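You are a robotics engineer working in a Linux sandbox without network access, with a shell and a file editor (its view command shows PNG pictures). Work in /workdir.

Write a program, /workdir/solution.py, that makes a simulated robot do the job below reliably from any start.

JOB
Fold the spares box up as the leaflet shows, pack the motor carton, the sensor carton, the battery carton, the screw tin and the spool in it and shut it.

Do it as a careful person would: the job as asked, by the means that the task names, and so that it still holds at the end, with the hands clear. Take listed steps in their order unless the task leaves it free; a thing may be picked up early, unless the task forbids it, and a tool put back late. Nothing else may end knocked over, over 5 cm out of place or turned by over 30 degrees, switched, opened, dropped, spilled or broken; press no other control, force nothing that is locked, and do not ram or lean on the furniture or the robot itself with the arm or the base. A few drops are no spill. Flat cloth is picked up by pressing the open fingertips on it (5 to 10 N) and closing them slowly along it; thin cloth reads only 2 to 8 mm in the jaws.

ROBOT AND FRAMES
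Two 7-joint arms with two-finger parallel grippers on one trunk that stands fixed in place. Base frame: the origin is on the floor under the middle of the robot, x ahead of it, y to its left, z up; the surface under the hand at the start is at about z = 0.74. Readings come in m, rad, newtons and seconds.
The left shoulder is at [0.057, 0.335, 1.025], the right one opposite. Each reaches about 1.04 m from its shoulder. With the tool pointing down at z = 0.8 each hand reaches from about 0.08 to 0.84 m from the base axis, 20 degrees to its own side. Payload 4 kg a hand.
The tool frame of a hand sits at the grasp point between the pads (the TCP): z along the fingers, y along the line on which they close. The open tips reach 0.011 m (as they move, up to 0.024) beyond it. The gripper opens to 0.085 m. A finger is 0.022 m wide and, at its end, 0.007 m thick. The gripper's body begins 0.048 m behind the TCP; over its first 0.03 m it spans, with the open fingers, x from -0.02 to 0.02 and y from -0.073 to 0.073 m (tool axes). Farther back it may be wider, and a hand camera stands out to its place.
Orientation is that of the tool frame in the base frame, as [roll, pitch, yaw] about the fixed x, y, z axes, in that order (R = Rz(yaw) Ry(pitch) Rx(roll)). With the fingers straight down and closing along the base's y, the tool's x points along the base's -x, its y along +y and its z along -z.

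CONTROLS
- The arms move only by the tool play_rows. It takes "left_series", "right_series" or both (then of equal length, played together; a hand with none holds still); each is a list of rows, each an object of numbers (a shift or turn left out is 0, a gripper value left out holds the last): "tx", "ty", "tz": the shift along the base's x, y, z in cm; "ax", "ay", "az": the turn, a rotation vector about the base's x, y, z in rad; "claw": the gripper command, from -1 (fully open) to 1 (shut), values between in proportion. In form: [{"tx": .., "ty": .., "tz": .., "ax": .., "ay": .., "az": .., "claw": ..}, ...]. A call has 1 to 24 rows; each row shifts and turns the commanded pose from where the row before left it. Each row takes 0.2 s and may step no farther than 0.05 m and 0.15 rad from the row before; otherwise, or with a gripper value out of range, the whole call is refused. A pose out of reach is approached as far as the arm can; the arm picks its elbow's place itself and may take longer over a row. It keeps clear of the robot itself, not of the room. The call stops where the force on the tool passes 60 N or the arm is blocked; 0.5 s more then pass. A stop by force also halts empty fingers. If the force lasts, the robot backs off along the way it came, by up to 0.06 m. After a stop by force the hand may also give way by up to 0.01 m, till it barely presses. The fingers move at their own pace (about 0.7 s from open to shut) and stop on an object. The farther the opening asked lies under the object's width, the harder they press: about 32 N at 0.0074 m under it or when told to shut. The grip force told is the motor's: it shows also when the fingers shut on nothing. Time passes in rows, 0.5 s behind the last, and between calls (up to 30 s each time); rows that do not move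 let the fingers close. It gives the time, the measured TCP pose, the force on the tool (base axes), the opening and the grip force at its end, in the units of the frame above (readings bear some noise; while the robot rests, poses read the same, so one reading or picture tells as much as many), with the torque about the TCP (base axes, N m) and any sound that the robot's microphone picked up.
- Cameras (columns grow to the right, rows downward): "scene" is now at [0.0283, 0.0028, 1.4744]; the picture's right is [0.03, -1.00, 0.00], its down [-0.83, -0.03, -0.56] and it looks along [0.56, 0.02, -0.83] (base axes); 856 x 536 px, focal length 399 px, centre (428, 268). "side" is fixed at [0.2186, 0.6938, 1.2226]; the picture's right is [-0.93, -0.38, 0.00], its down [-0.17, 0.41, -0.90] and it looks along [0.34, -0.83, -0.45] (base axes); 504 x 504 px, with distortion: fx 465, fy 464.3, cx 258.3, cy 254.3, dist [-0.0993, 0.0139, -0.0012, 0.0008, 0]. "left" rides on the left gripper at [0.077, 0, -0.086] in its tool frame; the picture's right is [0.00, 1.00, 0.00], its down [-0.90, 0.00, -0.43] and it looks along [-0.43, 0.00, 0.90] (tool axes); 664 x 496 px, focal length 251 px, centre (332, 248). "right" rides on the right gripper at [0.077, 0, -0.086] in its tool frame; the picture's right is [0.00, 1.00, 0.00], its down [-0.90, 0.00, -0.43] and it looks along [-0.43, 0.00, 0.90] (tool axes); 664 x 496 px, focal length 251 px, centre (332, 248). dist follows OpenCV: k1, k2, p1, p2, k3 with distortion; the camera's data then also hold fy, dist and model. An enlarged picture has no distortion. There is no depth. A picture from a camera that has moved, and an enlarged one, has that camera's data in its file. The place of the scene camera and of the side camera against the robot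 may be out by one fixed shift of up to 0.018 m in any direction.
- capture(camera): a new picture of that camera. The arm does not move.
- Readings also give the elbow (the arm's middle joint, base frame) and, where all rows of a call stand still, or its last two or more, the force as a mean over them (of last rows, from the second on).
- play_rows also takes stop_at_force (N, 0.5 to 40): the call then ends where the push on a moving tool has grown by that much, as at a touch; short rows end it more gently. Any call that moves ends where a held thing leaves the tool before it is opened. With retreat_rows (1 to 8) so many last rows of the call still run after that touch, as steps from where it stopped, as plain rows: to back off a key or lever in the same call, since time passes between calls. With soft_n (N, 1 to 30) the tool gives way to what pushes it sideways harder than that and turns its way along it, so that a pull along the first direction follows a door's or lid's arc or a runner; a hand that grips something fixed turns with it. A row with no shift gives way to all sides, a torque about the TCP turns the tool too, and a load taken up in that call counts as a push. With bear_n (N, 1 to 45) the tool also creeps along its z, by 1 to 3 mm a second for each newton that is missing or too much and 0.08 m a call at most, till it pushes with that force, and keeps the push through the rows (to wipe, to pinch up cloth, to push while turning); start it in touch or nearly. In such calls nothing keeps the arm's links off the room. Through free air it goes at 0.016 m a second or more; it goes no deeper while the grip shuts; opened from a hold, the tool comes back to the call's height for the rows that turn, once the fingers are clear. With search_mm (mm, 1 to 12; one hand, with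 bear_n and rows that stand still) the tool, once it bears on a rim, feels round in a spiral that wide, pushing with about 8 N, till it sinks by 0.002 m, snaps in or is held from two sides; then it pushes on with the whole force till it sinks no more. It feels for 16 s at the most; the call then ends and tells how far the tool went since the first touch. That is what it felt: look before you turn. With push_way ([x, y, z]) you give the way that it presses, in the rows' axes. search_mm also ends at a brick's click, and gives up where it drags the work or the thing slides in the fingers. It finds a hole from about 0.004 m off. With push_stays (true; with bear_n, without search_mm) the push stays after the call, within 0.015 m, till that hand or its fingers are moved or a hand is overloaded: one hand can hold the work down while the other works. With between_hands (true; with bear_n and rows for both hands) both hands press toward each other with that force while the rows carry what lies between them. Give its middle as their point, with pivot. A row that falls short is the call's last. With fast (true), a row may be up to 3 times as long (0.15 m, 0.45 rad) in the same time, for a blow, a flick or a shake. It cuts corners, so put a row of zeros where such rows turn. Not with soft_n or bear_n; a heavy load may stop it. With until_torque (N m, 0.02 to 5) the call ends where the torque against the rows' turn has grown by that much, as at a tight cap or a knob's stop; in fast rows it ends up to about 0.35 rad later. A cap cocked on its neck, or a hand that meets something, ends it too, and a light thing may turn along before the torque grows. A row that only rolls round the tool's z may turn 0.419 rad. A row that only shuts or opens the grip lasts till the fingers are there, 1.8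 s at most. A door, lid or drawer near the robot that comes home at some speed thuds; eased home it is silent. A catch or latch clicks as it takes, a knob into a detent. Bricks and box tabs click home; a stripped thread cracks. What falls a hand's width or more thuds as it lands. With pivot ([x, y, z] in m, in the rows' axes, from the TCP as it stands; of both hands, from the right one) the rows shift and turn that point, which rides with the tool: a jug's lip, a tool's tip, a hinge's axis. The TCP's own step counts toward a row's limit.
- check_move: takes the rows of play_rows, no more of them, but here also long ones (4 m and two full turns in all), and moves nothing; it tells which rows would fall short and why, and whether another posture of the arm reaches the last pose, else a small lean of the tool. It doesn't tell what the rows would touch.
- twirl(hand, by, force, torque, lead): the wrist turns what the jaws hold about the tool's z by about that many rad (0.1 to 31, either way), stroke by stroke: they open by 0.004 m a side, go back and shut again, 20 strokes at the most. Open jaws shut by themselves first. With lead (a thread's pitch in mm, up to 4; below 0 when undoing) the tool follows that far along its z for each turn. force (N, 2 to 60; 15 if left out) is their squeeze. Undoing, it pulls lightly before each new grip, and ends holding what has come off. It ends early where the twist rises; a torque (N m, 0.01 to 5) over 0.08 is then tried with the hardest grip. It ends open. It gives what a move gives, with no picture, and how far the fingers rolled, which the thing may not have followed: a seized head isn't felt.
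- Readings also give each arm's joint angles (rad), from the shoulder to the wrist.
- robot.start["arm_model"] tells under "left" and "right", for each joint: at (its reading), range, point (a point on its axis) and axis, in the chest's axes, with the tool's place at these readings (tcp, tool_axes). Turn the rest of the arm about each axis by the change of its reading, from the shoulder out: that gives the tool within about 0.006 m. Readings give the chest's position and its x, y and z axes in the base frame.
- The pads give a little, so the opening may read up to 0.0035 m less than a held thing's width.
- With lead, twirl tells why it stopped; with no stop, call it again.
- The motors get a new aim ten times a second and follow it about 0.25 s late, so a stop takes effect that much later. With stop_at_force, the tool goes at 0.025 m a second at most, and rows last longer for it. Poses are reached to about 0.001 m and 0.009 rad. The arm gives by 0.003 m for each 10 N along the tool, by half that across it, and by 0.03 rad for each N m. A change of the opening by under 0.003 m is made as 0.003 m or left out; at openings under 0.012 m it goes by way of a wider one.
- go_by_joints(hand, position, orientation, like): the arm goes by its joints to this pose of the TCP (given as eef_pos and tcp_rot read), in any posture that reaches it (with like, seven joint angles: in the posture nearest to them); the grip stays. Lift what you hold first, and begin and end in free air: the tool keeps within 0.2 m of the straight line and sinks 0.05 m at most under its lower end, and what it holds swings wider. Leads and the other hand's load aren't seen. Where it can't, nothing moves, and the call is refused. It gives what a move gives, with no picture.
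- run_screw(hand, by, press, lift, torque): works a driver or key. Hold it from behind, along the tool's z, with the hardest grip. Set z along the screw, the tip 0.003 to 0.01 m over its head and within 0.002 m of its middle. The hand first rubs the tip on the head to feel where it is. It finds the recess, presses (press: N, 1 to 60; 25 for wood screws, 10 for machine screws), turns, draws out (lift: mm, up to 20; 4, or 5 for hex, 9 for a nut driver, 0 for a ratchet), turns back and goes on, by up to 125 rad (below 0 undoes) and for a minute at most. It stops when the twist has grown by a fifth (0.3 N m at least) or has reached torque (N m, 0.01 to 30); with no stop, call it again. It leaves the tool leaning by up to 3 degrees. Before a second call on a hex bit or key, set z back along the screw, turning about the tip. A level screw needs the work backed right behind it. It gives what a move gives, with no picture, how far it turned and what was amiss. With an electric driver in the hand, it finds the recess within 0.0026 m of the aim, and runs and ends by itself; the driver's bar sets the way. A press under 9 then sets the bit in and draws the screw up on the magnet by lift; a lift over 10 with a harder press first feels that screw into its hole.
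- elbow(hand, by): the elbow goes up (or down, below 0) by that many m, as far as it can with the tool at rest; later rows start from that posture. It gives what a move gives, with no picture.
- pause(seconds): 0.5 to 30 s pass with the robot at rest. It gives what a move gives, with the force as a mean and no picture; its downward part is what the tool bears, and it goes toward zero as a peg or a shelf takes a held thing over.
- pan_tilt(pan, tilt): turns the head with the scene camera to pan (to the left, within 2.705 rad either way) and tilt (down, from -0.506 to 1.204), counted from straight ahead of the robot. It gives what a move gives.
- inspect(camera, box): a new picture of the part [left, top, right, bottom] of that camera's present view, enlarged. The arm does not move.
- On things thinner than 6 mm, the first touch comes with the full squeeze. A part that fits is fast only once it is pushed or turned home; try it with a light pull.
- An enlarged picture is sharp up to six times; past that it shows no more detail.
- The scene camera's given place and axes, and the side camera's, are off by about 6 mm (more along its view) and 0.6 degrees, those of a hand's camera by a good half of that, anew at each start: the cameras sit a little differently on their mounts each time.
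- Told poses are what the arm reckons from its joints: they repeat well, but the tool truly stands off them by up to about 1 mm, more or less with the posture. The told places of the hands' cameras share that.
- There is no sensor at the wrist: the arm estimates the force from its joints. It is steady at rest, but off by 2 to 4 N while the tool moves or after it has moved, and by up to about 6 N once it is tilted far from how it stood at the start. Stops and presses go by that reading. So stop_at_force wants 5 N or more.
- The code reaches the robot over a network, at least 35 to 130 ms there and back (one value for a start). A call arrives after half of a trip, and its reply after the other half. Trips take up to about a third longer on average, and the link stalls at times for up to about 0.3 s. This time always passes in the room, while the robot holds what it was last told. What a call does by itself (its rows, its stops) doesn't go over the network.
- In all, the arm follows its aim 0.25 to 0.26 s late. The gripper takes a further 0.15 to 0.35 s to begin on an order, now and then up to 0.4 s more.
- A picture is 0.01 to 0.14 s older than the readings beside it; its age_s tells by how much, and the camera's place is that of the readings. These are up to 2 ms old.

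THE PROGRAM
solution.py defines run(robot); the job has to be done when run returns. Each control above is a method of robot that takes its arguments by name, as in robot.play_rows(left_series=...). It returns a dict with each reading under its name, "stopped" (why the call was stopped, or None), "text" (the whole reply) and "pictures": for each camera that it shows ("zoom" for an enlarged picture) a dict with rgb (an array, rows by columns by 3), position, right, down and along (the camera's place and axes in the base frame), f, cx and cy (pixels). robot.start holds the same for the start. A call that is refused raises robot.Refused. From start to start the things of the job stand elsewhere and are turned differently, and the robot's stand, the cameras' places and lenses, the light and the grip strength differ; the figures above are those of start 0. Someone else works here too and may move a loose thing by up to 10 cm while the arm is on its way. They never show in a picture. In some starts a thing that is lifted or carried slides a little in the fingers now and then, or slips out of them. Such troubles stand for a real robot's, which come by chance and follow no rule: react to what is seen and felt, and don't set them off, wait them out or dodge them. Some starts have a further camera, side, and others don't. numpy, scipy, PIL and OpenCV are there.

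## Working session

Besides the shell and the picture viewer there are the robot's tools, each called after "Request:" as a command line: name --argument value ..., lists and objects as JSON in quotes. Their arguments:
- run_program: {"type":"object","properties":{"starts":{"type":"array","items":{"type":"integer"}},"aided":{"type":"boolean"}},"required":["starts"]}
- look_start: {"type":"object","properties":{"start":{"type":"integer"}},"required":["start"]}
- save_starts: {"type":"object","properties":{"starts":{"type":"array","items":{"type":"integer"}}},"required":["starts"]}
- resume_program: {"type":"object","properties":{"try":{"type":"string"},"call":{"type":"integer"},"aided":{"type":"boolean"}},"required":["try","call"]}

Start 0 reads:
t: 0.0
left_eef_pos: [0.5099, 0.2765, 1.0143]
left_tcp_rot: [-3.14, 0.0, -3.14]
left_force: [0.0, 0.0, 0.0]
left_ft_torque: [0.0, 0.0, 0.0]
left_width: 0.0852
left_finger_force: 0.1
left_joint angles: [-0.497, 0.565, -1.021, 1.477, 0.483, 1.37, 2.592]
left_elbow: [0.2501, 0.443, 1.3831]
right_eef_pos: [0.4309, -0.1608, 1.0692]
right_tcp_rot: [3.14, 0.002, 3.142]
right_force: [0.0, 0.0, 0.0]
right_ft_torque: [0.0, 0.0, 0.0]
right_width: 0.0852
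right_finger_force: 0.1
right_joint angles: [-0.136, 0.323, -0.777, 1.494, 0.227, 1.415, 2.492]
right_elbow: [0.187, -0.355, 1.4249]
chest position: [0.0, 0.0, 1.0249]
chest axes: [[1.0, 0.0004, 0.0], [-0.0004, 1.0, 0.0], [0.0, 0.0, 1.0]]
head pan, tilt: [0.033, 0.977]
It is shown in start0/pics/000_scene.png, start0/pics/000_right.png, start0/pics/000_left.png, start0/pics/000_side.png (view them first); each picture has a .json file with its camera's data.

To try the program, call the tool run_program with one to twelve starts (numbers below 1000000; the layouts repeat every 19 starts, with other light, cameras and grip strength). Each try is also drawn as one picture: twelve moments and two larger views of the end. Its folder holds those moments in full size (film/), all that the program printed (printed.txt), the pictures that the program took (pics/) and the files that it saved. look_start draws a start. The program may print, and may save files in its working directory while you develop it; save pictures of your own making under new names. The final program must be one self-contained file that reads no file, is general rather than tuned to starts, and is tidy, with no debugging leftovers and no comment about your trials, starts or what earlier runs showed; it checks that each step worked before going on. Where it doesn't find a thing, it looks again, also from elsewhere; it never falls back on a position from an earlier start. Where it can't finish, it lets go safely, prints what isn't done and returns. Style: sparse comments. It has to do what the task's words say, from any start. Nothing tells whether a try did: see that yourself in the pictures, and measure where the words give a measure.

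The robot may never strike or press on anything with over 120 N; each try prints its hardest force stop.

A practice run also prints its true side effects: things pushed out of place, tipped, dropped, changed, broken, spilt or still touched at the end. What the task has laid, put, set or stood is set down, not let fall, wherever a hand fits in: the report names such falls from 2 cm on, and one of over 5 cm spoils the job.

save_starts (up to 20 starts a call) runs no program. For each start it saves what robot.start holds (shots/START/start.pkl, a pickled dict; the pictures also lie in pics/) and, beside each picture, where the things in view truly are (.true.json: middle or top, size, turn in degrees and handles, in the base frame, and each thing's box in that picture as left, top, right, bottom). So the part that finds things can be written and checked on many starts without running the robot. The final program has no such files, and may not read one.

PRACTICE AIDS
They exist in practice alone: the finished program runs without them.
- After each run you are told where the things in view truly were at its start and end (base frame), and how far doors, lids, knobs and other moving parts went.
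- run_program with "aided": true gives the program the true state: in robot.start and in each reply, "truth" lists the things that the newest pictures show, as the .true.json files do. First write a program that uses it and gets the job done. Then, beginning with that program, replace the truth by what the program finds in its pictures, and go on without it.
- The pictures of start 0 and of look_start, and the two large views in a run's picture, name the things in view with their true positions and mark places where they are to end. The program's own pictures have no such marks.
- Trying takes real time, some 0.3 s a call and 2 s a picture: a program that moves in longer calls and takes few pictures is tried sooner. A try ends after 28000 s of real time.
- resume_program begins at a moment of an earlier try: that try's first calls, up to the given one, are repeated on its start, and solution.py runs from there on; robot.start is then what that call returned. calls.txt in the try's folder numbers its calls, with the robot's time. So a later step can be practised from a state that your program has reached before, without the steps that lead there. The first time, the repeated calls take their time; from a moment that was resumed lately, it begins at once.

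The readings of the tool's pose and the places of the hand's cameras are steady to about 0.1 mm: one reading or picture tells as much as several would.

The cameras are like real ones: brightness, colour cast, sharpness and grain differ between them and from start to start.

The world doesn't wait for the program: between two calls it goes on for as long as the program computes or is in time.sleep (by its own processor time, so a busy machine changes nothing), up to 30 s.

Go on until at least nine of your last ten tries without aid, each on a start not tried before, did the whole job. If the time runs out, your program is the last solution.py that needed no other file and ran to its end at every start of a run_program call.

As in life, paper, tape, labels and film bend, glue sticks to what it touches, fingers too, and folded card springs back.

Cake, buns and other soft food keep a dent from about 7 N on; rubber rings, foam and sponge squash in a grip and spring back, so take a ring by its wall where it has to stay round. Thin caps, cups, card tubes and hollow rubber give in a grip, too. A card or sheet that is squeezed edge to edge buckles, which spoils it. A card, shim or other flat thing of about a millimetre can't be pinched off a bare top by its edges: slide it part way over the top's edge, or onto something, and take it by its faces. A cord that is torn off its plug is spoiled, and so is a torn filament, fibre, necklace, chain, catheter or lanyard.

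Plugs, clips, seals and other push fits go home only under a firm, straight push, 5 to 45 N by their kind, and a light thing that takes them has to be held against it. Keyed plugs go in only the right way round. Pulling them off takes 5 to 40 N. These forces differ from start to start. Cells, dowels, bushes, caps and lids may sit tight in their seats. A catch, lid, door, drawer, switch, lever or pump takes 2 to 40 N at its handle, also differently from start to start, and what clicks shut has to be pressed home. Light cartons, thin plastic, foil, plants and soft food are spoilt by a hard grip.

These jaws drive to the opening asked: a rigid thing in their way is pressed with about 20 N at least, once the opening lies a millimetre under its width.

```bash
cd /workdir; ls -laR . | head -50; for f in start0/pics/*.json; do echo $f; cat $f; echo; done; nproc; free -g; python3 -c "import cv2, scipy, numpy, sys; print(cv2.__version__, scipy.__version__, numpy.__version__, sys.version)"; pip list 2>/dev/null
```

```text
.:
total 16
drwxr-xr-x  4 agent agent 4096 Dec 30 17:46 .
drwxr-xr-x 22 root  root  4096 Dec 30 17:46 ..
drwxr-xr-x  2 agent agent 4096 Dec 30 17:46 pics
drwxr-xr-x  3 agent agent 4096 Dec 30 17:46 start0

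./pics:
total 8
drwxr-xr-x 2 agent agent 4096 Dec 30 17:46 .
drwxr-xr-x 4 agent agent 4096 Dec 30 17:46 ..

./start0:
total 12
drwxr-xr-x 3 agent agent 4096 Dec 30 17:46 .
drwxr-xr-x 4 agent agent 4096 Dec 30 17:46 ..
drwxr-xr-x 2 agent agent 4096 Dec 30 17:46 pics

./start0/pics:
total 2144
drwxr-xr-x 2 agent agent   4096 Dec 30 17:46 .
drwxr-xr-x 3 agent agent   4096 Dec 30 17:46 ..
-rw-r--r-- 1 agent agent    197 Jan  1  1970 000_left.json
-rw-r--r-- 1 agent agent 487869 Jan  1  1970 000_left.png
-rw-r--r-- 1 agent agent    194 Jan  1  1970 000_right.json
-rw-r--r-- 1 agent agent 482682 Jan  1  1970 000_right.png
-rw-r--r-- 1 agent agent    198 Jan  1  1970 000_scene.json
-rw-r--r-- 1 agent agent 779295 Jan  1  1970 000_scene.png
-rw-r--r-- 1 agent agent    278 Jan  1  1970 000_side.json
-rw-r--r-- 1 agent agent 410441 Jan  1  1970 000_side.png
start0/pics/000_left.json
{"position": [0.4327, 0.2768, 1.1004], "right": [-0.0008, 1.0, -0.0011], "down": [0.9026, 0.0012, 0.4304], "along": [0.4304, -0.0006, -0.9026], "f": 251.1, "cx": 332.0, "cy": 248.0, "age_s": 0.033}
start0/pics/000_right.json
{"position": [0.3544, -0.1619, 1.1553], "right": [0.001, 1.0, 0.0015], "down": [0.9019, -0.0015, 0.4317], "along": [0.4317, 0.001, -0.9019], "f": 251.1, "cx": 332.0, "cy": 248.0, "age_s": 0.025}
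start0/pics/000_scene.json
{"position": [0.0283, 0.0028, 1.4744], "right": [0.0334, -0.9994, 0.0], "down": [-0.8288, -0.0277, -0.5588], "along": [0.5585, 0.0187, -0.8293], "f": 398.8, "cx": 428.0, "cy": 268.0, "age_s": 0.036}
start0/pics/000_side.json
{"position": [0.2186, 0.6938, 1.2226], "right": [-0.9265, -0.3763, 0.0], "down": [-0.1676, 0.4128, -0.8953], "along": [0.3369, -0.8295, -0.4455], "f": 465.0, "cx": 258.3, "cy": 254.3, "fy": 464.3, "dist": [-0.0993, 0.0139, -0.0012, 0.0008, 0], "model": "radial", "age_s": 0.023}
2
               total        used        free      shared  buff/cache   available
Mem:               3           0           3           0           0           3
Swap:              0           0           0
4.12.0 1.16.1 2.3.5 3.13.15 (main, Aug  5 2026, 12:25:43) [GCC 15.3.0]
```

View /workdir/start0/pics/000_scene.png

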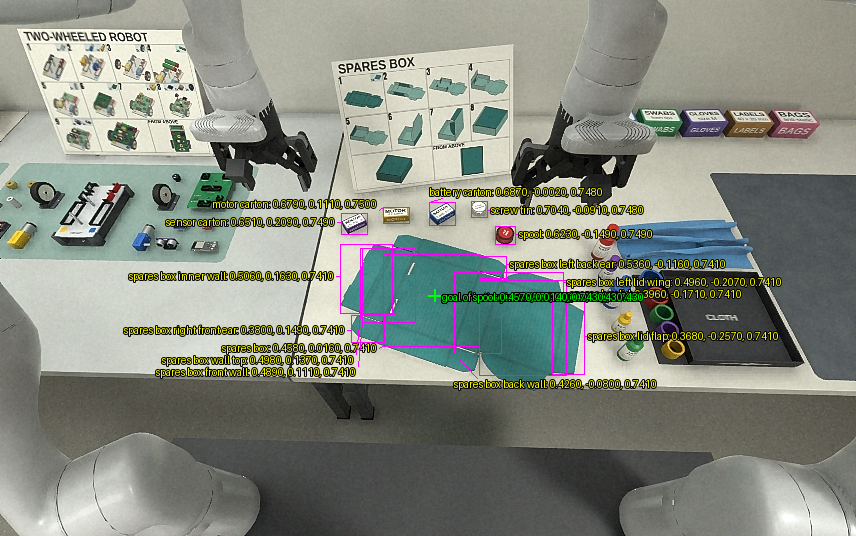

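View /workdir/start0/pics/000_right.png

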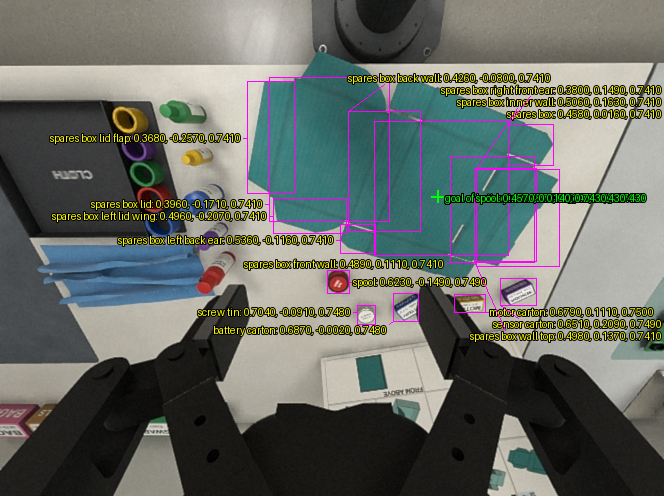

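View /workdir/start0/pics/000_left.png

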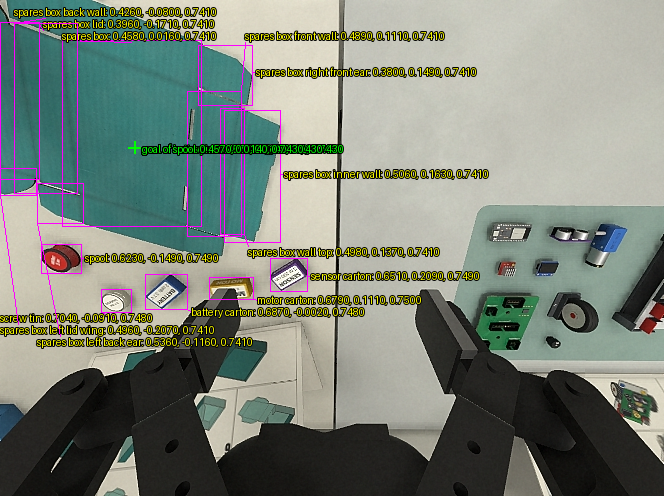

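View /workdir/start0/pics/000_side.png

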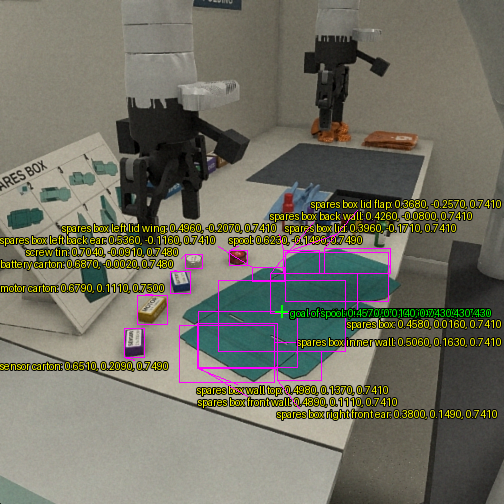

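Request:
save_starts --starts '[0,1,2,3,4,5,6,7,8,9,10,11,12,13,14,15,16,17,18]'

```text
shots/0: start.pkl, pics/000_scene.true.json, pics/000_right.true.json, pics/000_left.true.json, pics/000_side.true.json
shots/1: start.pkl, pics/000_scene.true.json, pics/000_right.true.json, pics/000_left.true.json, pics/000_side.true.json
shots/2: start.pkl, pics/000_scene.true.json, pics/000_right.true.json, pics/000_left.true.json, pics/000_side.true.json
shots/3: start.pkl, pics/000_scene.true.json, pics/000_right.true.json, pics/000_left.true.json, pics/000_side.true.json
shots/4: start.pkl, pics/000_scene.true.json, pics/000_right.true.json, pics/000_left.true.json, pics/000_side.true.json
shots/5: start.pkl, pics/000_scene.true.json, pics/000_right.true.json, pics/000_left.true.json, pics/000_side.true.json
shots/6: start.pkl, pics/000_scene.true.json, pics/000_right.true.json, pics/000_left.true.json, pics/000_side.true.json
shots/7: start.pkl, pics/000_scene.true.json, pics/000_right.true.json, pics/000_left.true.json, pics/000_side.true.json
shots/8: start.pkl, pics/000_scene.true.json, pics/000_right.true.json, pics/000_left.true.json, pics/000_side.true.json
shots/9: start.pkl, pics/000_scene.true.json, pics/000_right.true.json, pics/000_left.true.json, pics/000_side.true.json
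shots/10: start.pkl, pics/000_scene.true.json, pics/000_right.true.json, pics/000_left.true.json, pics/000_side.true.json
shots/11: start.pkl, pics/000_scene.true.json, pics/000_right.true.json, pics/000_left.true.json, pics/000_side.true.json
shots/12: start.pkl, pics/000_scene.true.json, pics/000_right.true.json, pics/000_left.true.json, pics/000_side.true.json
shots/13: start.pkl, pics/000_scene.true.json, pics/000_right.true.json, pics/000_left.true.json, pics/000_side.true.json
shots/14: start.pkl, pics/000_scene.true.json, pics/000_right.true.json, pics/000_left.true.json, pics/000_side.true.json
shots/15: start.pkl, pics/000_scene.true.json, pics/000_right.true.json, pics/000_left.true.json, pics/000_side.true.json
shots/16: start.pkl, pics/000_scene.true.json, pics/000_right.true.json, pics/000_left.true.json, pics/000_side.true.json
shots/17: start.pkl, pics/000_scene.true.json, pics/000_right.true.json, pics/000_left.true.json, pics/000_side.true.json
shots/18: start.pkl, pics/000_scene.true.json, pics/000_right.true.json, pics/000_left.true.json, pics/000_side.true.json
```

```bash
cd /workdir; cat > solution.py <<'EOF'
import numpy as np, pickle
from PIL import Image
def run(robot):
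    s=robot.start
    print({k:(v if k not in('pictures',) else list(v)) for k,v in s.items()})
    print([m for m in dir(robot) if not m.startswith('_')])
    for i,b in enumerate([[325,40,525,195],[330,65,430,135],[420,55,520,125],[335,105,435,190],[420,95,520,180],[330,190,600,390],[330,220,460,370],[450,240,600,385]]):
        r=robot.inspect(camera='scene',box=b)
        print(r['text'])
        Image.fromarray(r['pictures']['zoom']['rgb']).save(f'z{i}.png')
EOF
```

```text
(no output)
```

Request:
run_program --starts '[0]' --aided true

```text
start 0: the program ran to its end; ended at 3 s after 8 calls; force stops 0; side effects: none; picture: runs/002_start0/film.png
truly, at the start (base frame, m): spares box middle [0.458, 0.016, 0.741], turned 162.0 degrees; motor carton middle [0.679, 0.111, 0.75], turned -84.0 degrees; spares box inside top [0.457, 0.014, 0.743], turned 162.0 degrees; sensor carton middle [0.651, 0.209, 0.749], turned -56.0 degrees; battery carton middle [0.687, -0.002, 0.748], turned -51.0 degrees; screw tin middle [0.704, -0.091, 0.748], turned 114.0 degrees; spool middle [0.623, -0.149, 0.749], turned 150.0 degrees; spares box inner wall middle [0.506, 0.163, 0.741], turned to 0.0 degrees (shut 90.0, open 0.0); spares box wall top middle [0.498, 0.137, 0.741], turned to -0.0 degrees (shut 90.0, open 0.0); spares box front wall middle [0.489, 0.111, 0.741], turned to -0.0 degrees (shut 90.0, open 0.0); spares box right front ear middle [0.38, 0.149, 0.741], turned to -0.0 degrees (shut 90.0, open 0.0); spares box lid middle [0.396, -0.171, 0.741], turned to 0.0 degrees (shut 90.0, open 0.0); spares box left lid wing middle [0.496, -0.207, 0.741], turned to 0.0 degrees (shut 90.0, open 0.0); spares box back wall middle [0.426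, -0.08, 0.741], turned to -0.0 degrees (shut 90.0, open 0.0); spares box lid flap middle [0.368, -0.257, 0.741], turned to 0.0 degrees (shut 90.0, open 0.0); spares box left back ear middle [0.536, -0.116, 0.741], turned to 0.0 degrees (shut 90.0, open 0.0)
truly, at the end (base frame, m): spares box middle [0.458, 0.016, 0.741], turned 162.0 degrees; motor carton middle [0.679, 0.111, 0.75], turned -84.0 degrees; spares box inside top [0.457, 0.014, 0.743], turned 162.0 degrees; sensor carton middle [0.651, 0.209, 0.749], turned -56.0 degrees; battery carton middle [0.687, -0.002, 0.748], turned -51.0 degrees; screw tin middle [0.704, -0.091, 0.748], turned 114.0 degrees; spool middle [0.623, -0.149, 0.749], turned 150.0 degrees; spares box inner wall middle [0.506, 0.163, 0.741], turned to 0.0 degrees (shut 90.0, open 0.0); spares box wall top middle [0.498, 0.137, 0.741], turned to -0.0 degrees (shut 90.0, open 0.0); spares box front wall middle [0.489, 0.111, 0.741], turned to -0.0 degrees (shut 90.0, open 0.0); spares box right front ear middle [0.38, 0.149, 0.741], turned to -0.0 degrees (shut 90.0, open 0.0); spares box lid middle [0.396, -0.171, 0.741], turned to 0.0 degrees (shut 90.0, open 0.0); spares box left lid wing middle [0.496, -0.207, 0.741], turned to 0.0 degrees (shut 90.0, open 0.0); spares box back wall middle [0.426, -0.08, 0.741], turned to -0.0 degrees (shut 90.0, open 0.0); spares box lid flap middle [0.368, -0.257, 0.741], turned to 0.0 degrees (shut 90.0, open 0.0); spares box left back ear middle [0.536, -0.116, 0.741], turned to 0.0 degrees (shut 90.0, open 0.0)
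truly, parts that move: spares box inner wall turns from 90 (shut) to 0 (open) degrees: 0 at the start, 0 to 0 on the way, 0 at the end; spares box wall top turns from 90 (shut) to 0 (open) degrees: -0 at the start, -0 to -0 on the way, -0 at the end; spares box front wall turns from 90 (shut) to 0 (open) degrees: -0 at the start, -0 to -0 on the way, -0 at the end; spares box right front ear turns from 90 (shut) to 0 (open) degrees: -0 at the start, -0 to -0 on the way, -0 at the end; spares box lid turns from 90 (shut) to 0 (open) degrees: 0 at the start, 0 to 0 on the way, 0 at the end; spares box left lid wing turns from 90 (shut) to 0 (open) degrees: 0 at the start, 0 to 0 on the way, 0 at the end; spares box back wall turns from 90 (shut) to 0 (open) degrees: -0 at the start, -0 to -0 on the way, -0 at the end; spares box lid flap turns from 90 (shut) to 0 (open) degrees: 0 at the start, 0 to 0 on the way, 0 at the end
0]}, {'name': 'spares box lid flap', 'centre': [0.368, -0.257, 0.741], 'handles': [[0.364, -0.269, 0.741]], 'moves': 'turns', 'axis': [-0.95, 0.31, 0.0], 'pivot': [0.374, -0.239, 0.741], 'now': 0.0, 'shut_open': [90.0, 0.0]}, {'name': 'spares box left back ear', 'centre': [0.536, -0.116, 0.741], 'handles': [[0.521, -0.132, 0.741]], 'moves': 'turns', 'axis': [-0.95, 0.31, 0.0], 'pivot': [0.545, -0.09, 0.741], 'now': 0.0, 'shut_open': [90.0, 0.0]}], 'pictures': ['scene', 'right', 'left', 'side'], 'arm_model': {'left': {'at': [-0.49812, 0.56479, -1.02084, 1.47585, 0.48346, 1.37078, 2.59112], 'range': [[-3.05433, 3.05433], [-2.19911, 2.19911], [-3.05433, 3.05433], [0.03491, 2.53073], [-3.05433, 3.05433], [-2.04204, 2.04204], [-3.05433, 3.05433]], 'point': [[0.06, 0.33, -0.1284], [0.0574, 0.3347, 0.0], [0.1533, 0.3941, 0.1777], [0.2498, 0.4428, 0.3583], [0.4216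, 0.3311, 0.3199], [0.5101, 0.2768, 0.2988], [0.51, 0.2765, 0.1314]], 'axis': [[0.0, 0.0, -1.0], [-0.4777, 0.8785, 0.0], [0.4702, 0.2557, 0.8447], [0.3829, 0.8032, -0.4563], [0.8361, -0.5114, -0.1985], [0.5216, 0.8532, -0.0009], [-0.0002, -0.0009, -1.0]], 'slides': [False, False, False, False, False, False, False], 'tcp': [0.5099, 0.2763, -0.0107], 'tool_axes': [[-1.0, -0.0017, 0.0002], [-0.0017, 1.0, -0.0009], [-0.0002, -0.0009, -1.0]]}, 'right': {'at': [-0.13648, 0.32201, -0.77667, 1.49418, 0.22602, 1.41581, 2.49233], 'range': [[-3.05433, 3.05433], [-2.19911, 2.19911], [-3.05433, 3.05433], [0.03491, 2.53073], [-3.05433, 3.05433], [-2.04204, 2.04204], [-3.05433, 3.05433]], 'point': [[0.06, -0.33, -0.1284], [0.0593, -0.3353, 0.0], [0.1244, -0.3507, 0.1996], [0.1868, -0.3547, 0.4005], [0.3473, -0.2251, 0.3702], [0.4306, -0.1617, 0.354], [0.4307, -0.1613, 0.1866]], 'axis': [[0.0, 0.0, 1.0], [0.136, 0.9907, 0.0], [-0.3136, 0.0431, -0.9486], [-0.5617, 0.797, 0.2219], [-0.7873, -0.5974, 0.1525], [-0.6044, 0.7967, 0.0003], [-0.0013, -0.0013, 1.0]], 'slides': [False, False, False, False, False, False, False], 'tcp': [0.4309, -0.1611, 0.0445], 'tool_axes': [[-1.0, 0.0002, -0.0013], [0.0002, 1.0, 0.0013], [0.0013, 0.0013, -1.0]]}}}
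['Refused', 'start']
3.46 times; it has an f, cx and cy of its own
7.66 times; it has an f, cx and cy of its own
7.66 times; it has an f, cx and cy of its own
6.31 times; it has an f, cx and cy of its own
6.31 times; it has an f, cx and cy of its own
2.68 times; it has an f, cx and cy of its own
3.57 times; it has an f, cx and cy of its own
3.70 times; it has an f, cx and cy of its own
```

```bash
cd /workdir; ls -R runs/002_start0 | head -60; cat runs/002_start0/calls.txt; ls shots/0 shots/0/pics; python3 -c "
import json
for t in json.load(open('shots/0/pics/000_scene.true.json')): print(t)"
```

```text
runs/002_start0:
calls.txt
film
film.png
pics
printed.txt
solution.py
z0.png
z1.png
z2.png
z3.png
z4.png
z5.png
z6.png
z7.png

runs/002_start0/film:
00_0s.png
01_0s.png
02_0s.png
03_0s.png
04_0s.png
05_0s.png
06_3s.png
07_3s.png
08_3s.png
09_3s.png
10_3s.png
11_3s.png

runs/002_start0/pics:
000_left.json
000_left.png
000_right.json
000_right.png
000_scene.json
000_scene.png
000_side.json
000_side.png
001_zoom.json
001_zoom.png
002_zoom.json
002_zoom.png
003_zoom.json
003_zoom.png
004_zoom.json
004_zoom.png
005_zoom.json
005_zoom.png
006_zoom.json
006_zoom.png
007_zoom.json
007_zoom.png
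008_zoom.json
008_zoom.png
1 0.1 s inspect
2 0.5 s inspect
3 0.8 s inspect
4 1.1 s inspect
5 1.5 s inspect
6 1.8 s inspect
7 2.1 s inspect
8 2.5 s inspect
shots/0:
pics
start.pkl

shots/0/pics:
000_left.json
000_left.png
000_left.true.json
000_right.json
000_right.png
000_right.true.json
000_scene.json
000_scene.png
000_scene.true.json
000_side.json
000_side.png
000_side.true.json
time_s
things
```

View /workdir/runs/002_start0/z0.png

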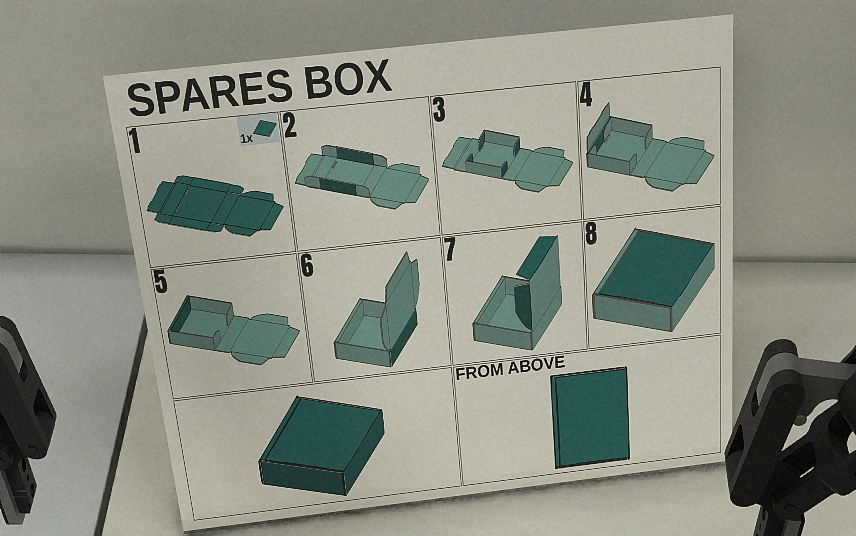

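View /workdir/runs/002_start0/z1.png

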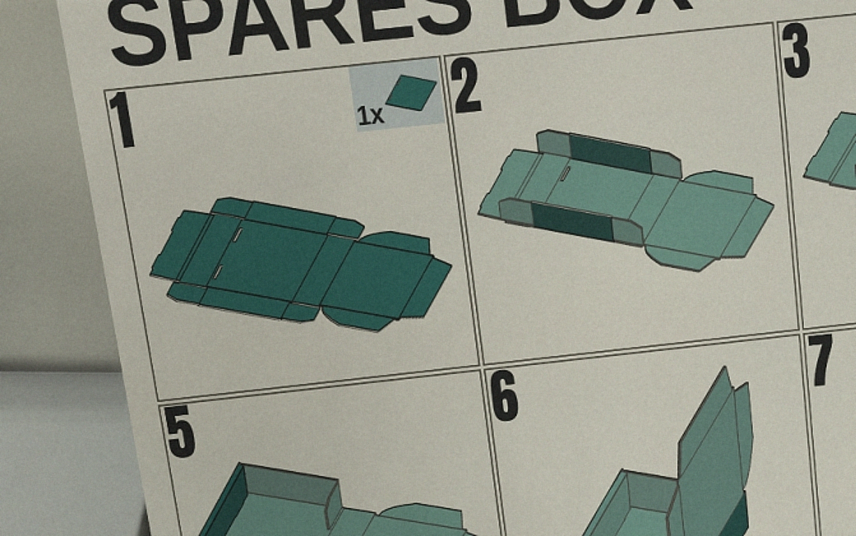

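View /workdir/runs/002_start0/z2.png

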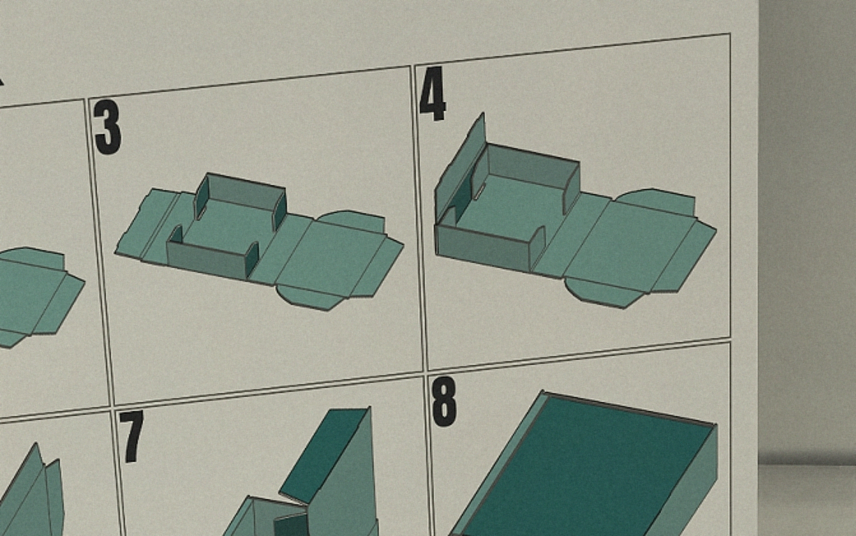

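View /workdir/runs/002_start0/z3.png

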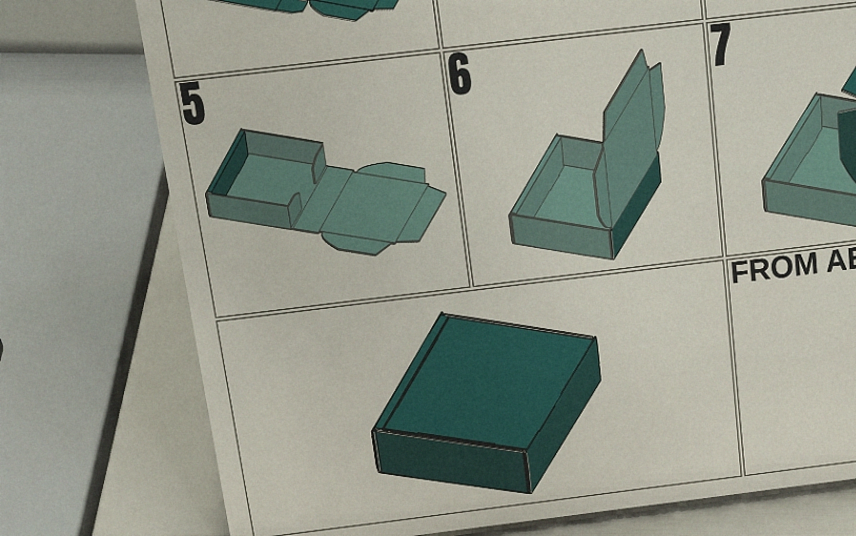

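View /workdir/runs/002_start0/z4.png

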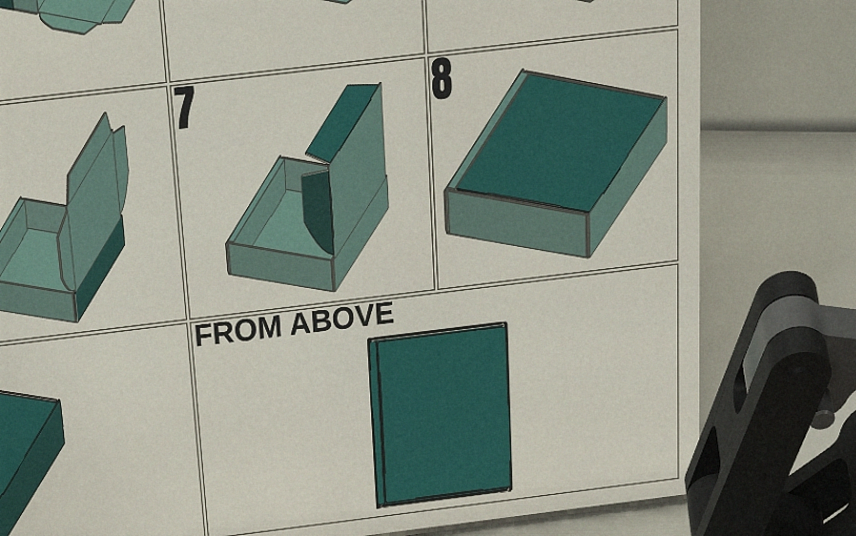

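View /workdir/runs/002_start0/z5.png

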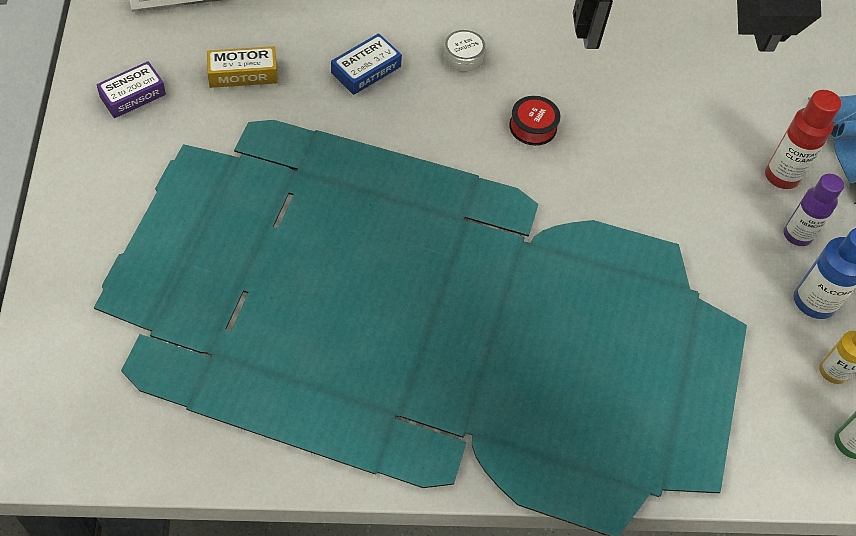

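```bash
cd /workdir; python3 -c "
import json
for t in json.load(open('shots/0/pics/000_scene.true.json'))['things']: print(t)"
```

```text
{'name': 'spares box', 'centre': [0.458, 0.016, 0.741], 'size': [0.183, 0.153, 0.003], 'yaw': 162.0, 'tilt': 0, 'foot_top_z': [0.74, 0.743], 'box': [383, 254, 479, 346]}
{'name': 'motor carton', 'centre': [0.679, 0.111, 0.75], 'size': [0.062, 0.028, 0.02], 'yaw': -84.0, 'tilt': 0, 'foot_top_z': [0.74, 0.76], 'box': [383, 207, 409, 223]}
{'name': 'spares box inside', 'top': [0.457, 0.014, 0.743], 'size': [0.156, 0.116], 'yaw': 162.0}
{'name': 'sensor carton', 'centre': [0.651, 0.209, 0.749], 'size': [0.052, 0.03, 0.018], 'yaw': -56.0, 'tilt': 0, 'foot_top_z': [0.74, 0.758], 'box': [341, 213, 367, 234]}
{'name': 'battery carton', 'centre': [0.687, -0.002, 0.748], 'size': [0.056, 0.034, 0.017], 'yaw': -51.0, 'tilt': 0, 'foot_top_z': [0.74, 0.757], 'box': [429, 202, 455, 225]}
{'name': 'screw tin', 'centre': [0.704, -0.091, 0.748], 'size': [0.038, 0.038, 0.017], 'yaw': 114.0, 'tilt': 0, 'foot_top_z': [0.74, 0.757], 'box': [471, 201, 487, 217]}
{'name': 'spool', 'centre': [0.623, -0.149, 0.749], 'size': [0.042, 0.042, 0.018], 'yaw': 150.0, 'tilt': 0, 'foot_top_z': [0.74, 0.758], 'box': [495, 226, 515, 244]}
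{'name': 'spares box inner wall', 'centre': [0.506, 0.163, 0.741], 'handles': [[0.511, 0.178, 0.741]], 'moves': 'turns', 'axis': [0.95, -0.31, 0.0], 'pivot': [0.499, 0.14, 0.741], 'now': 0.0, 'shut_open': [90.0, 0.0], 'box': [340, 244, 392, 313]}
{'name': 'spares box wall top', 'centre': [0.498, 0.137, 0.741], 'moves': 'turns', 'axis': [0.95, -0.31, 0.0], 'pivot': [0.497, 0.134, 0.741], 'now': -0.0, 'shut_open': [90.0, 0.0], 'box': [360, 248, 395, 314]}
{'name': 'spares box front wall', 'centre': [0.489, 0.111, 0.741], 'moves': 'turns', 'axis': [0.95, -0.31, 0.0], 'pivot': [0.482, 0.088, 0.741], 'now': -0.0, 'shut_open': [90.0, 0.0], 'box': [362, 248, 415, 322]}
{'name': 'spares box right front ear', 'centre': [0.38, 0.149, 0.741], 'handles': [[0.391, 0.169, 0.741]], 'moves': 'turns', 'axis': [0.95, -0.31, 0.0], 'pivot': [0.37, 0.121, 0.741], 'now': -0.0, 'shut_open': [90.0, 0.0], 'box': [351, 315, 384, 342]}
{'name': 'spares box lid', 'centre': [0.396, -0.171, 0.741], 'moves': 'turns', 'axis': [-0.95, 0.31, 0.0], 'pivot': [0.419, -0.103, 0.741], 'now': 0.0, 'shut_open': [90.0, 0.0], 'box': [479, 280, 566, 375]}
{'name': 'spares box left lid wing', 'centre': [0.496, -0.207, 0.741], 'handles': [[0.505, -0.222, 0.741]], 'moves': 'turns', 'axis': [-0.31, -0.95, 0.0], 'pivot': [0.479, -0.198, 0.741], 'now': 0.0, 'shut_open': [90.0, 0.0], 'box': [503, 272, 563, 298]}
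{'name': 'spares box back wall', 'centre': [0.426, -0.08, 0.741], 'moves': 'turns', 'axis': [-0.95, 0.31, 0.0], 'pivot': [0.434, -0.057, 0.741], 'now': -0.0, 'shut_open': [90.0, 0.0], 'box': [454, 272, 501, 353]}
{'name': 'spares box lid flap', 'centre': [0.368, -0.257, 0.741], 'handles': [[0.364, -0.269, 0.741]], 'moves': 'turns', 'axis': [-0.95, 0.31, 0.0], 'pivot': [0.374, -0.239, 0.741], 'now': 0.0, 'shut_open': [90.0, 0.0], 'box': [552, 301, 584, 374]}
{'name': 'spares box left back ear', 'centre': [0.536, -0.116, 0.741], 'handles': [[0.521, -0.132, 0.741]], 'moves': 'turns', 'axis': [-0.95, 0.31, 0.0], 'pivot': [0.545, -0.09, 0.741], 'now': 0.0, 'shut_open': [90.0, 0.0], 'box': [479, 256, 506, 278]}
```

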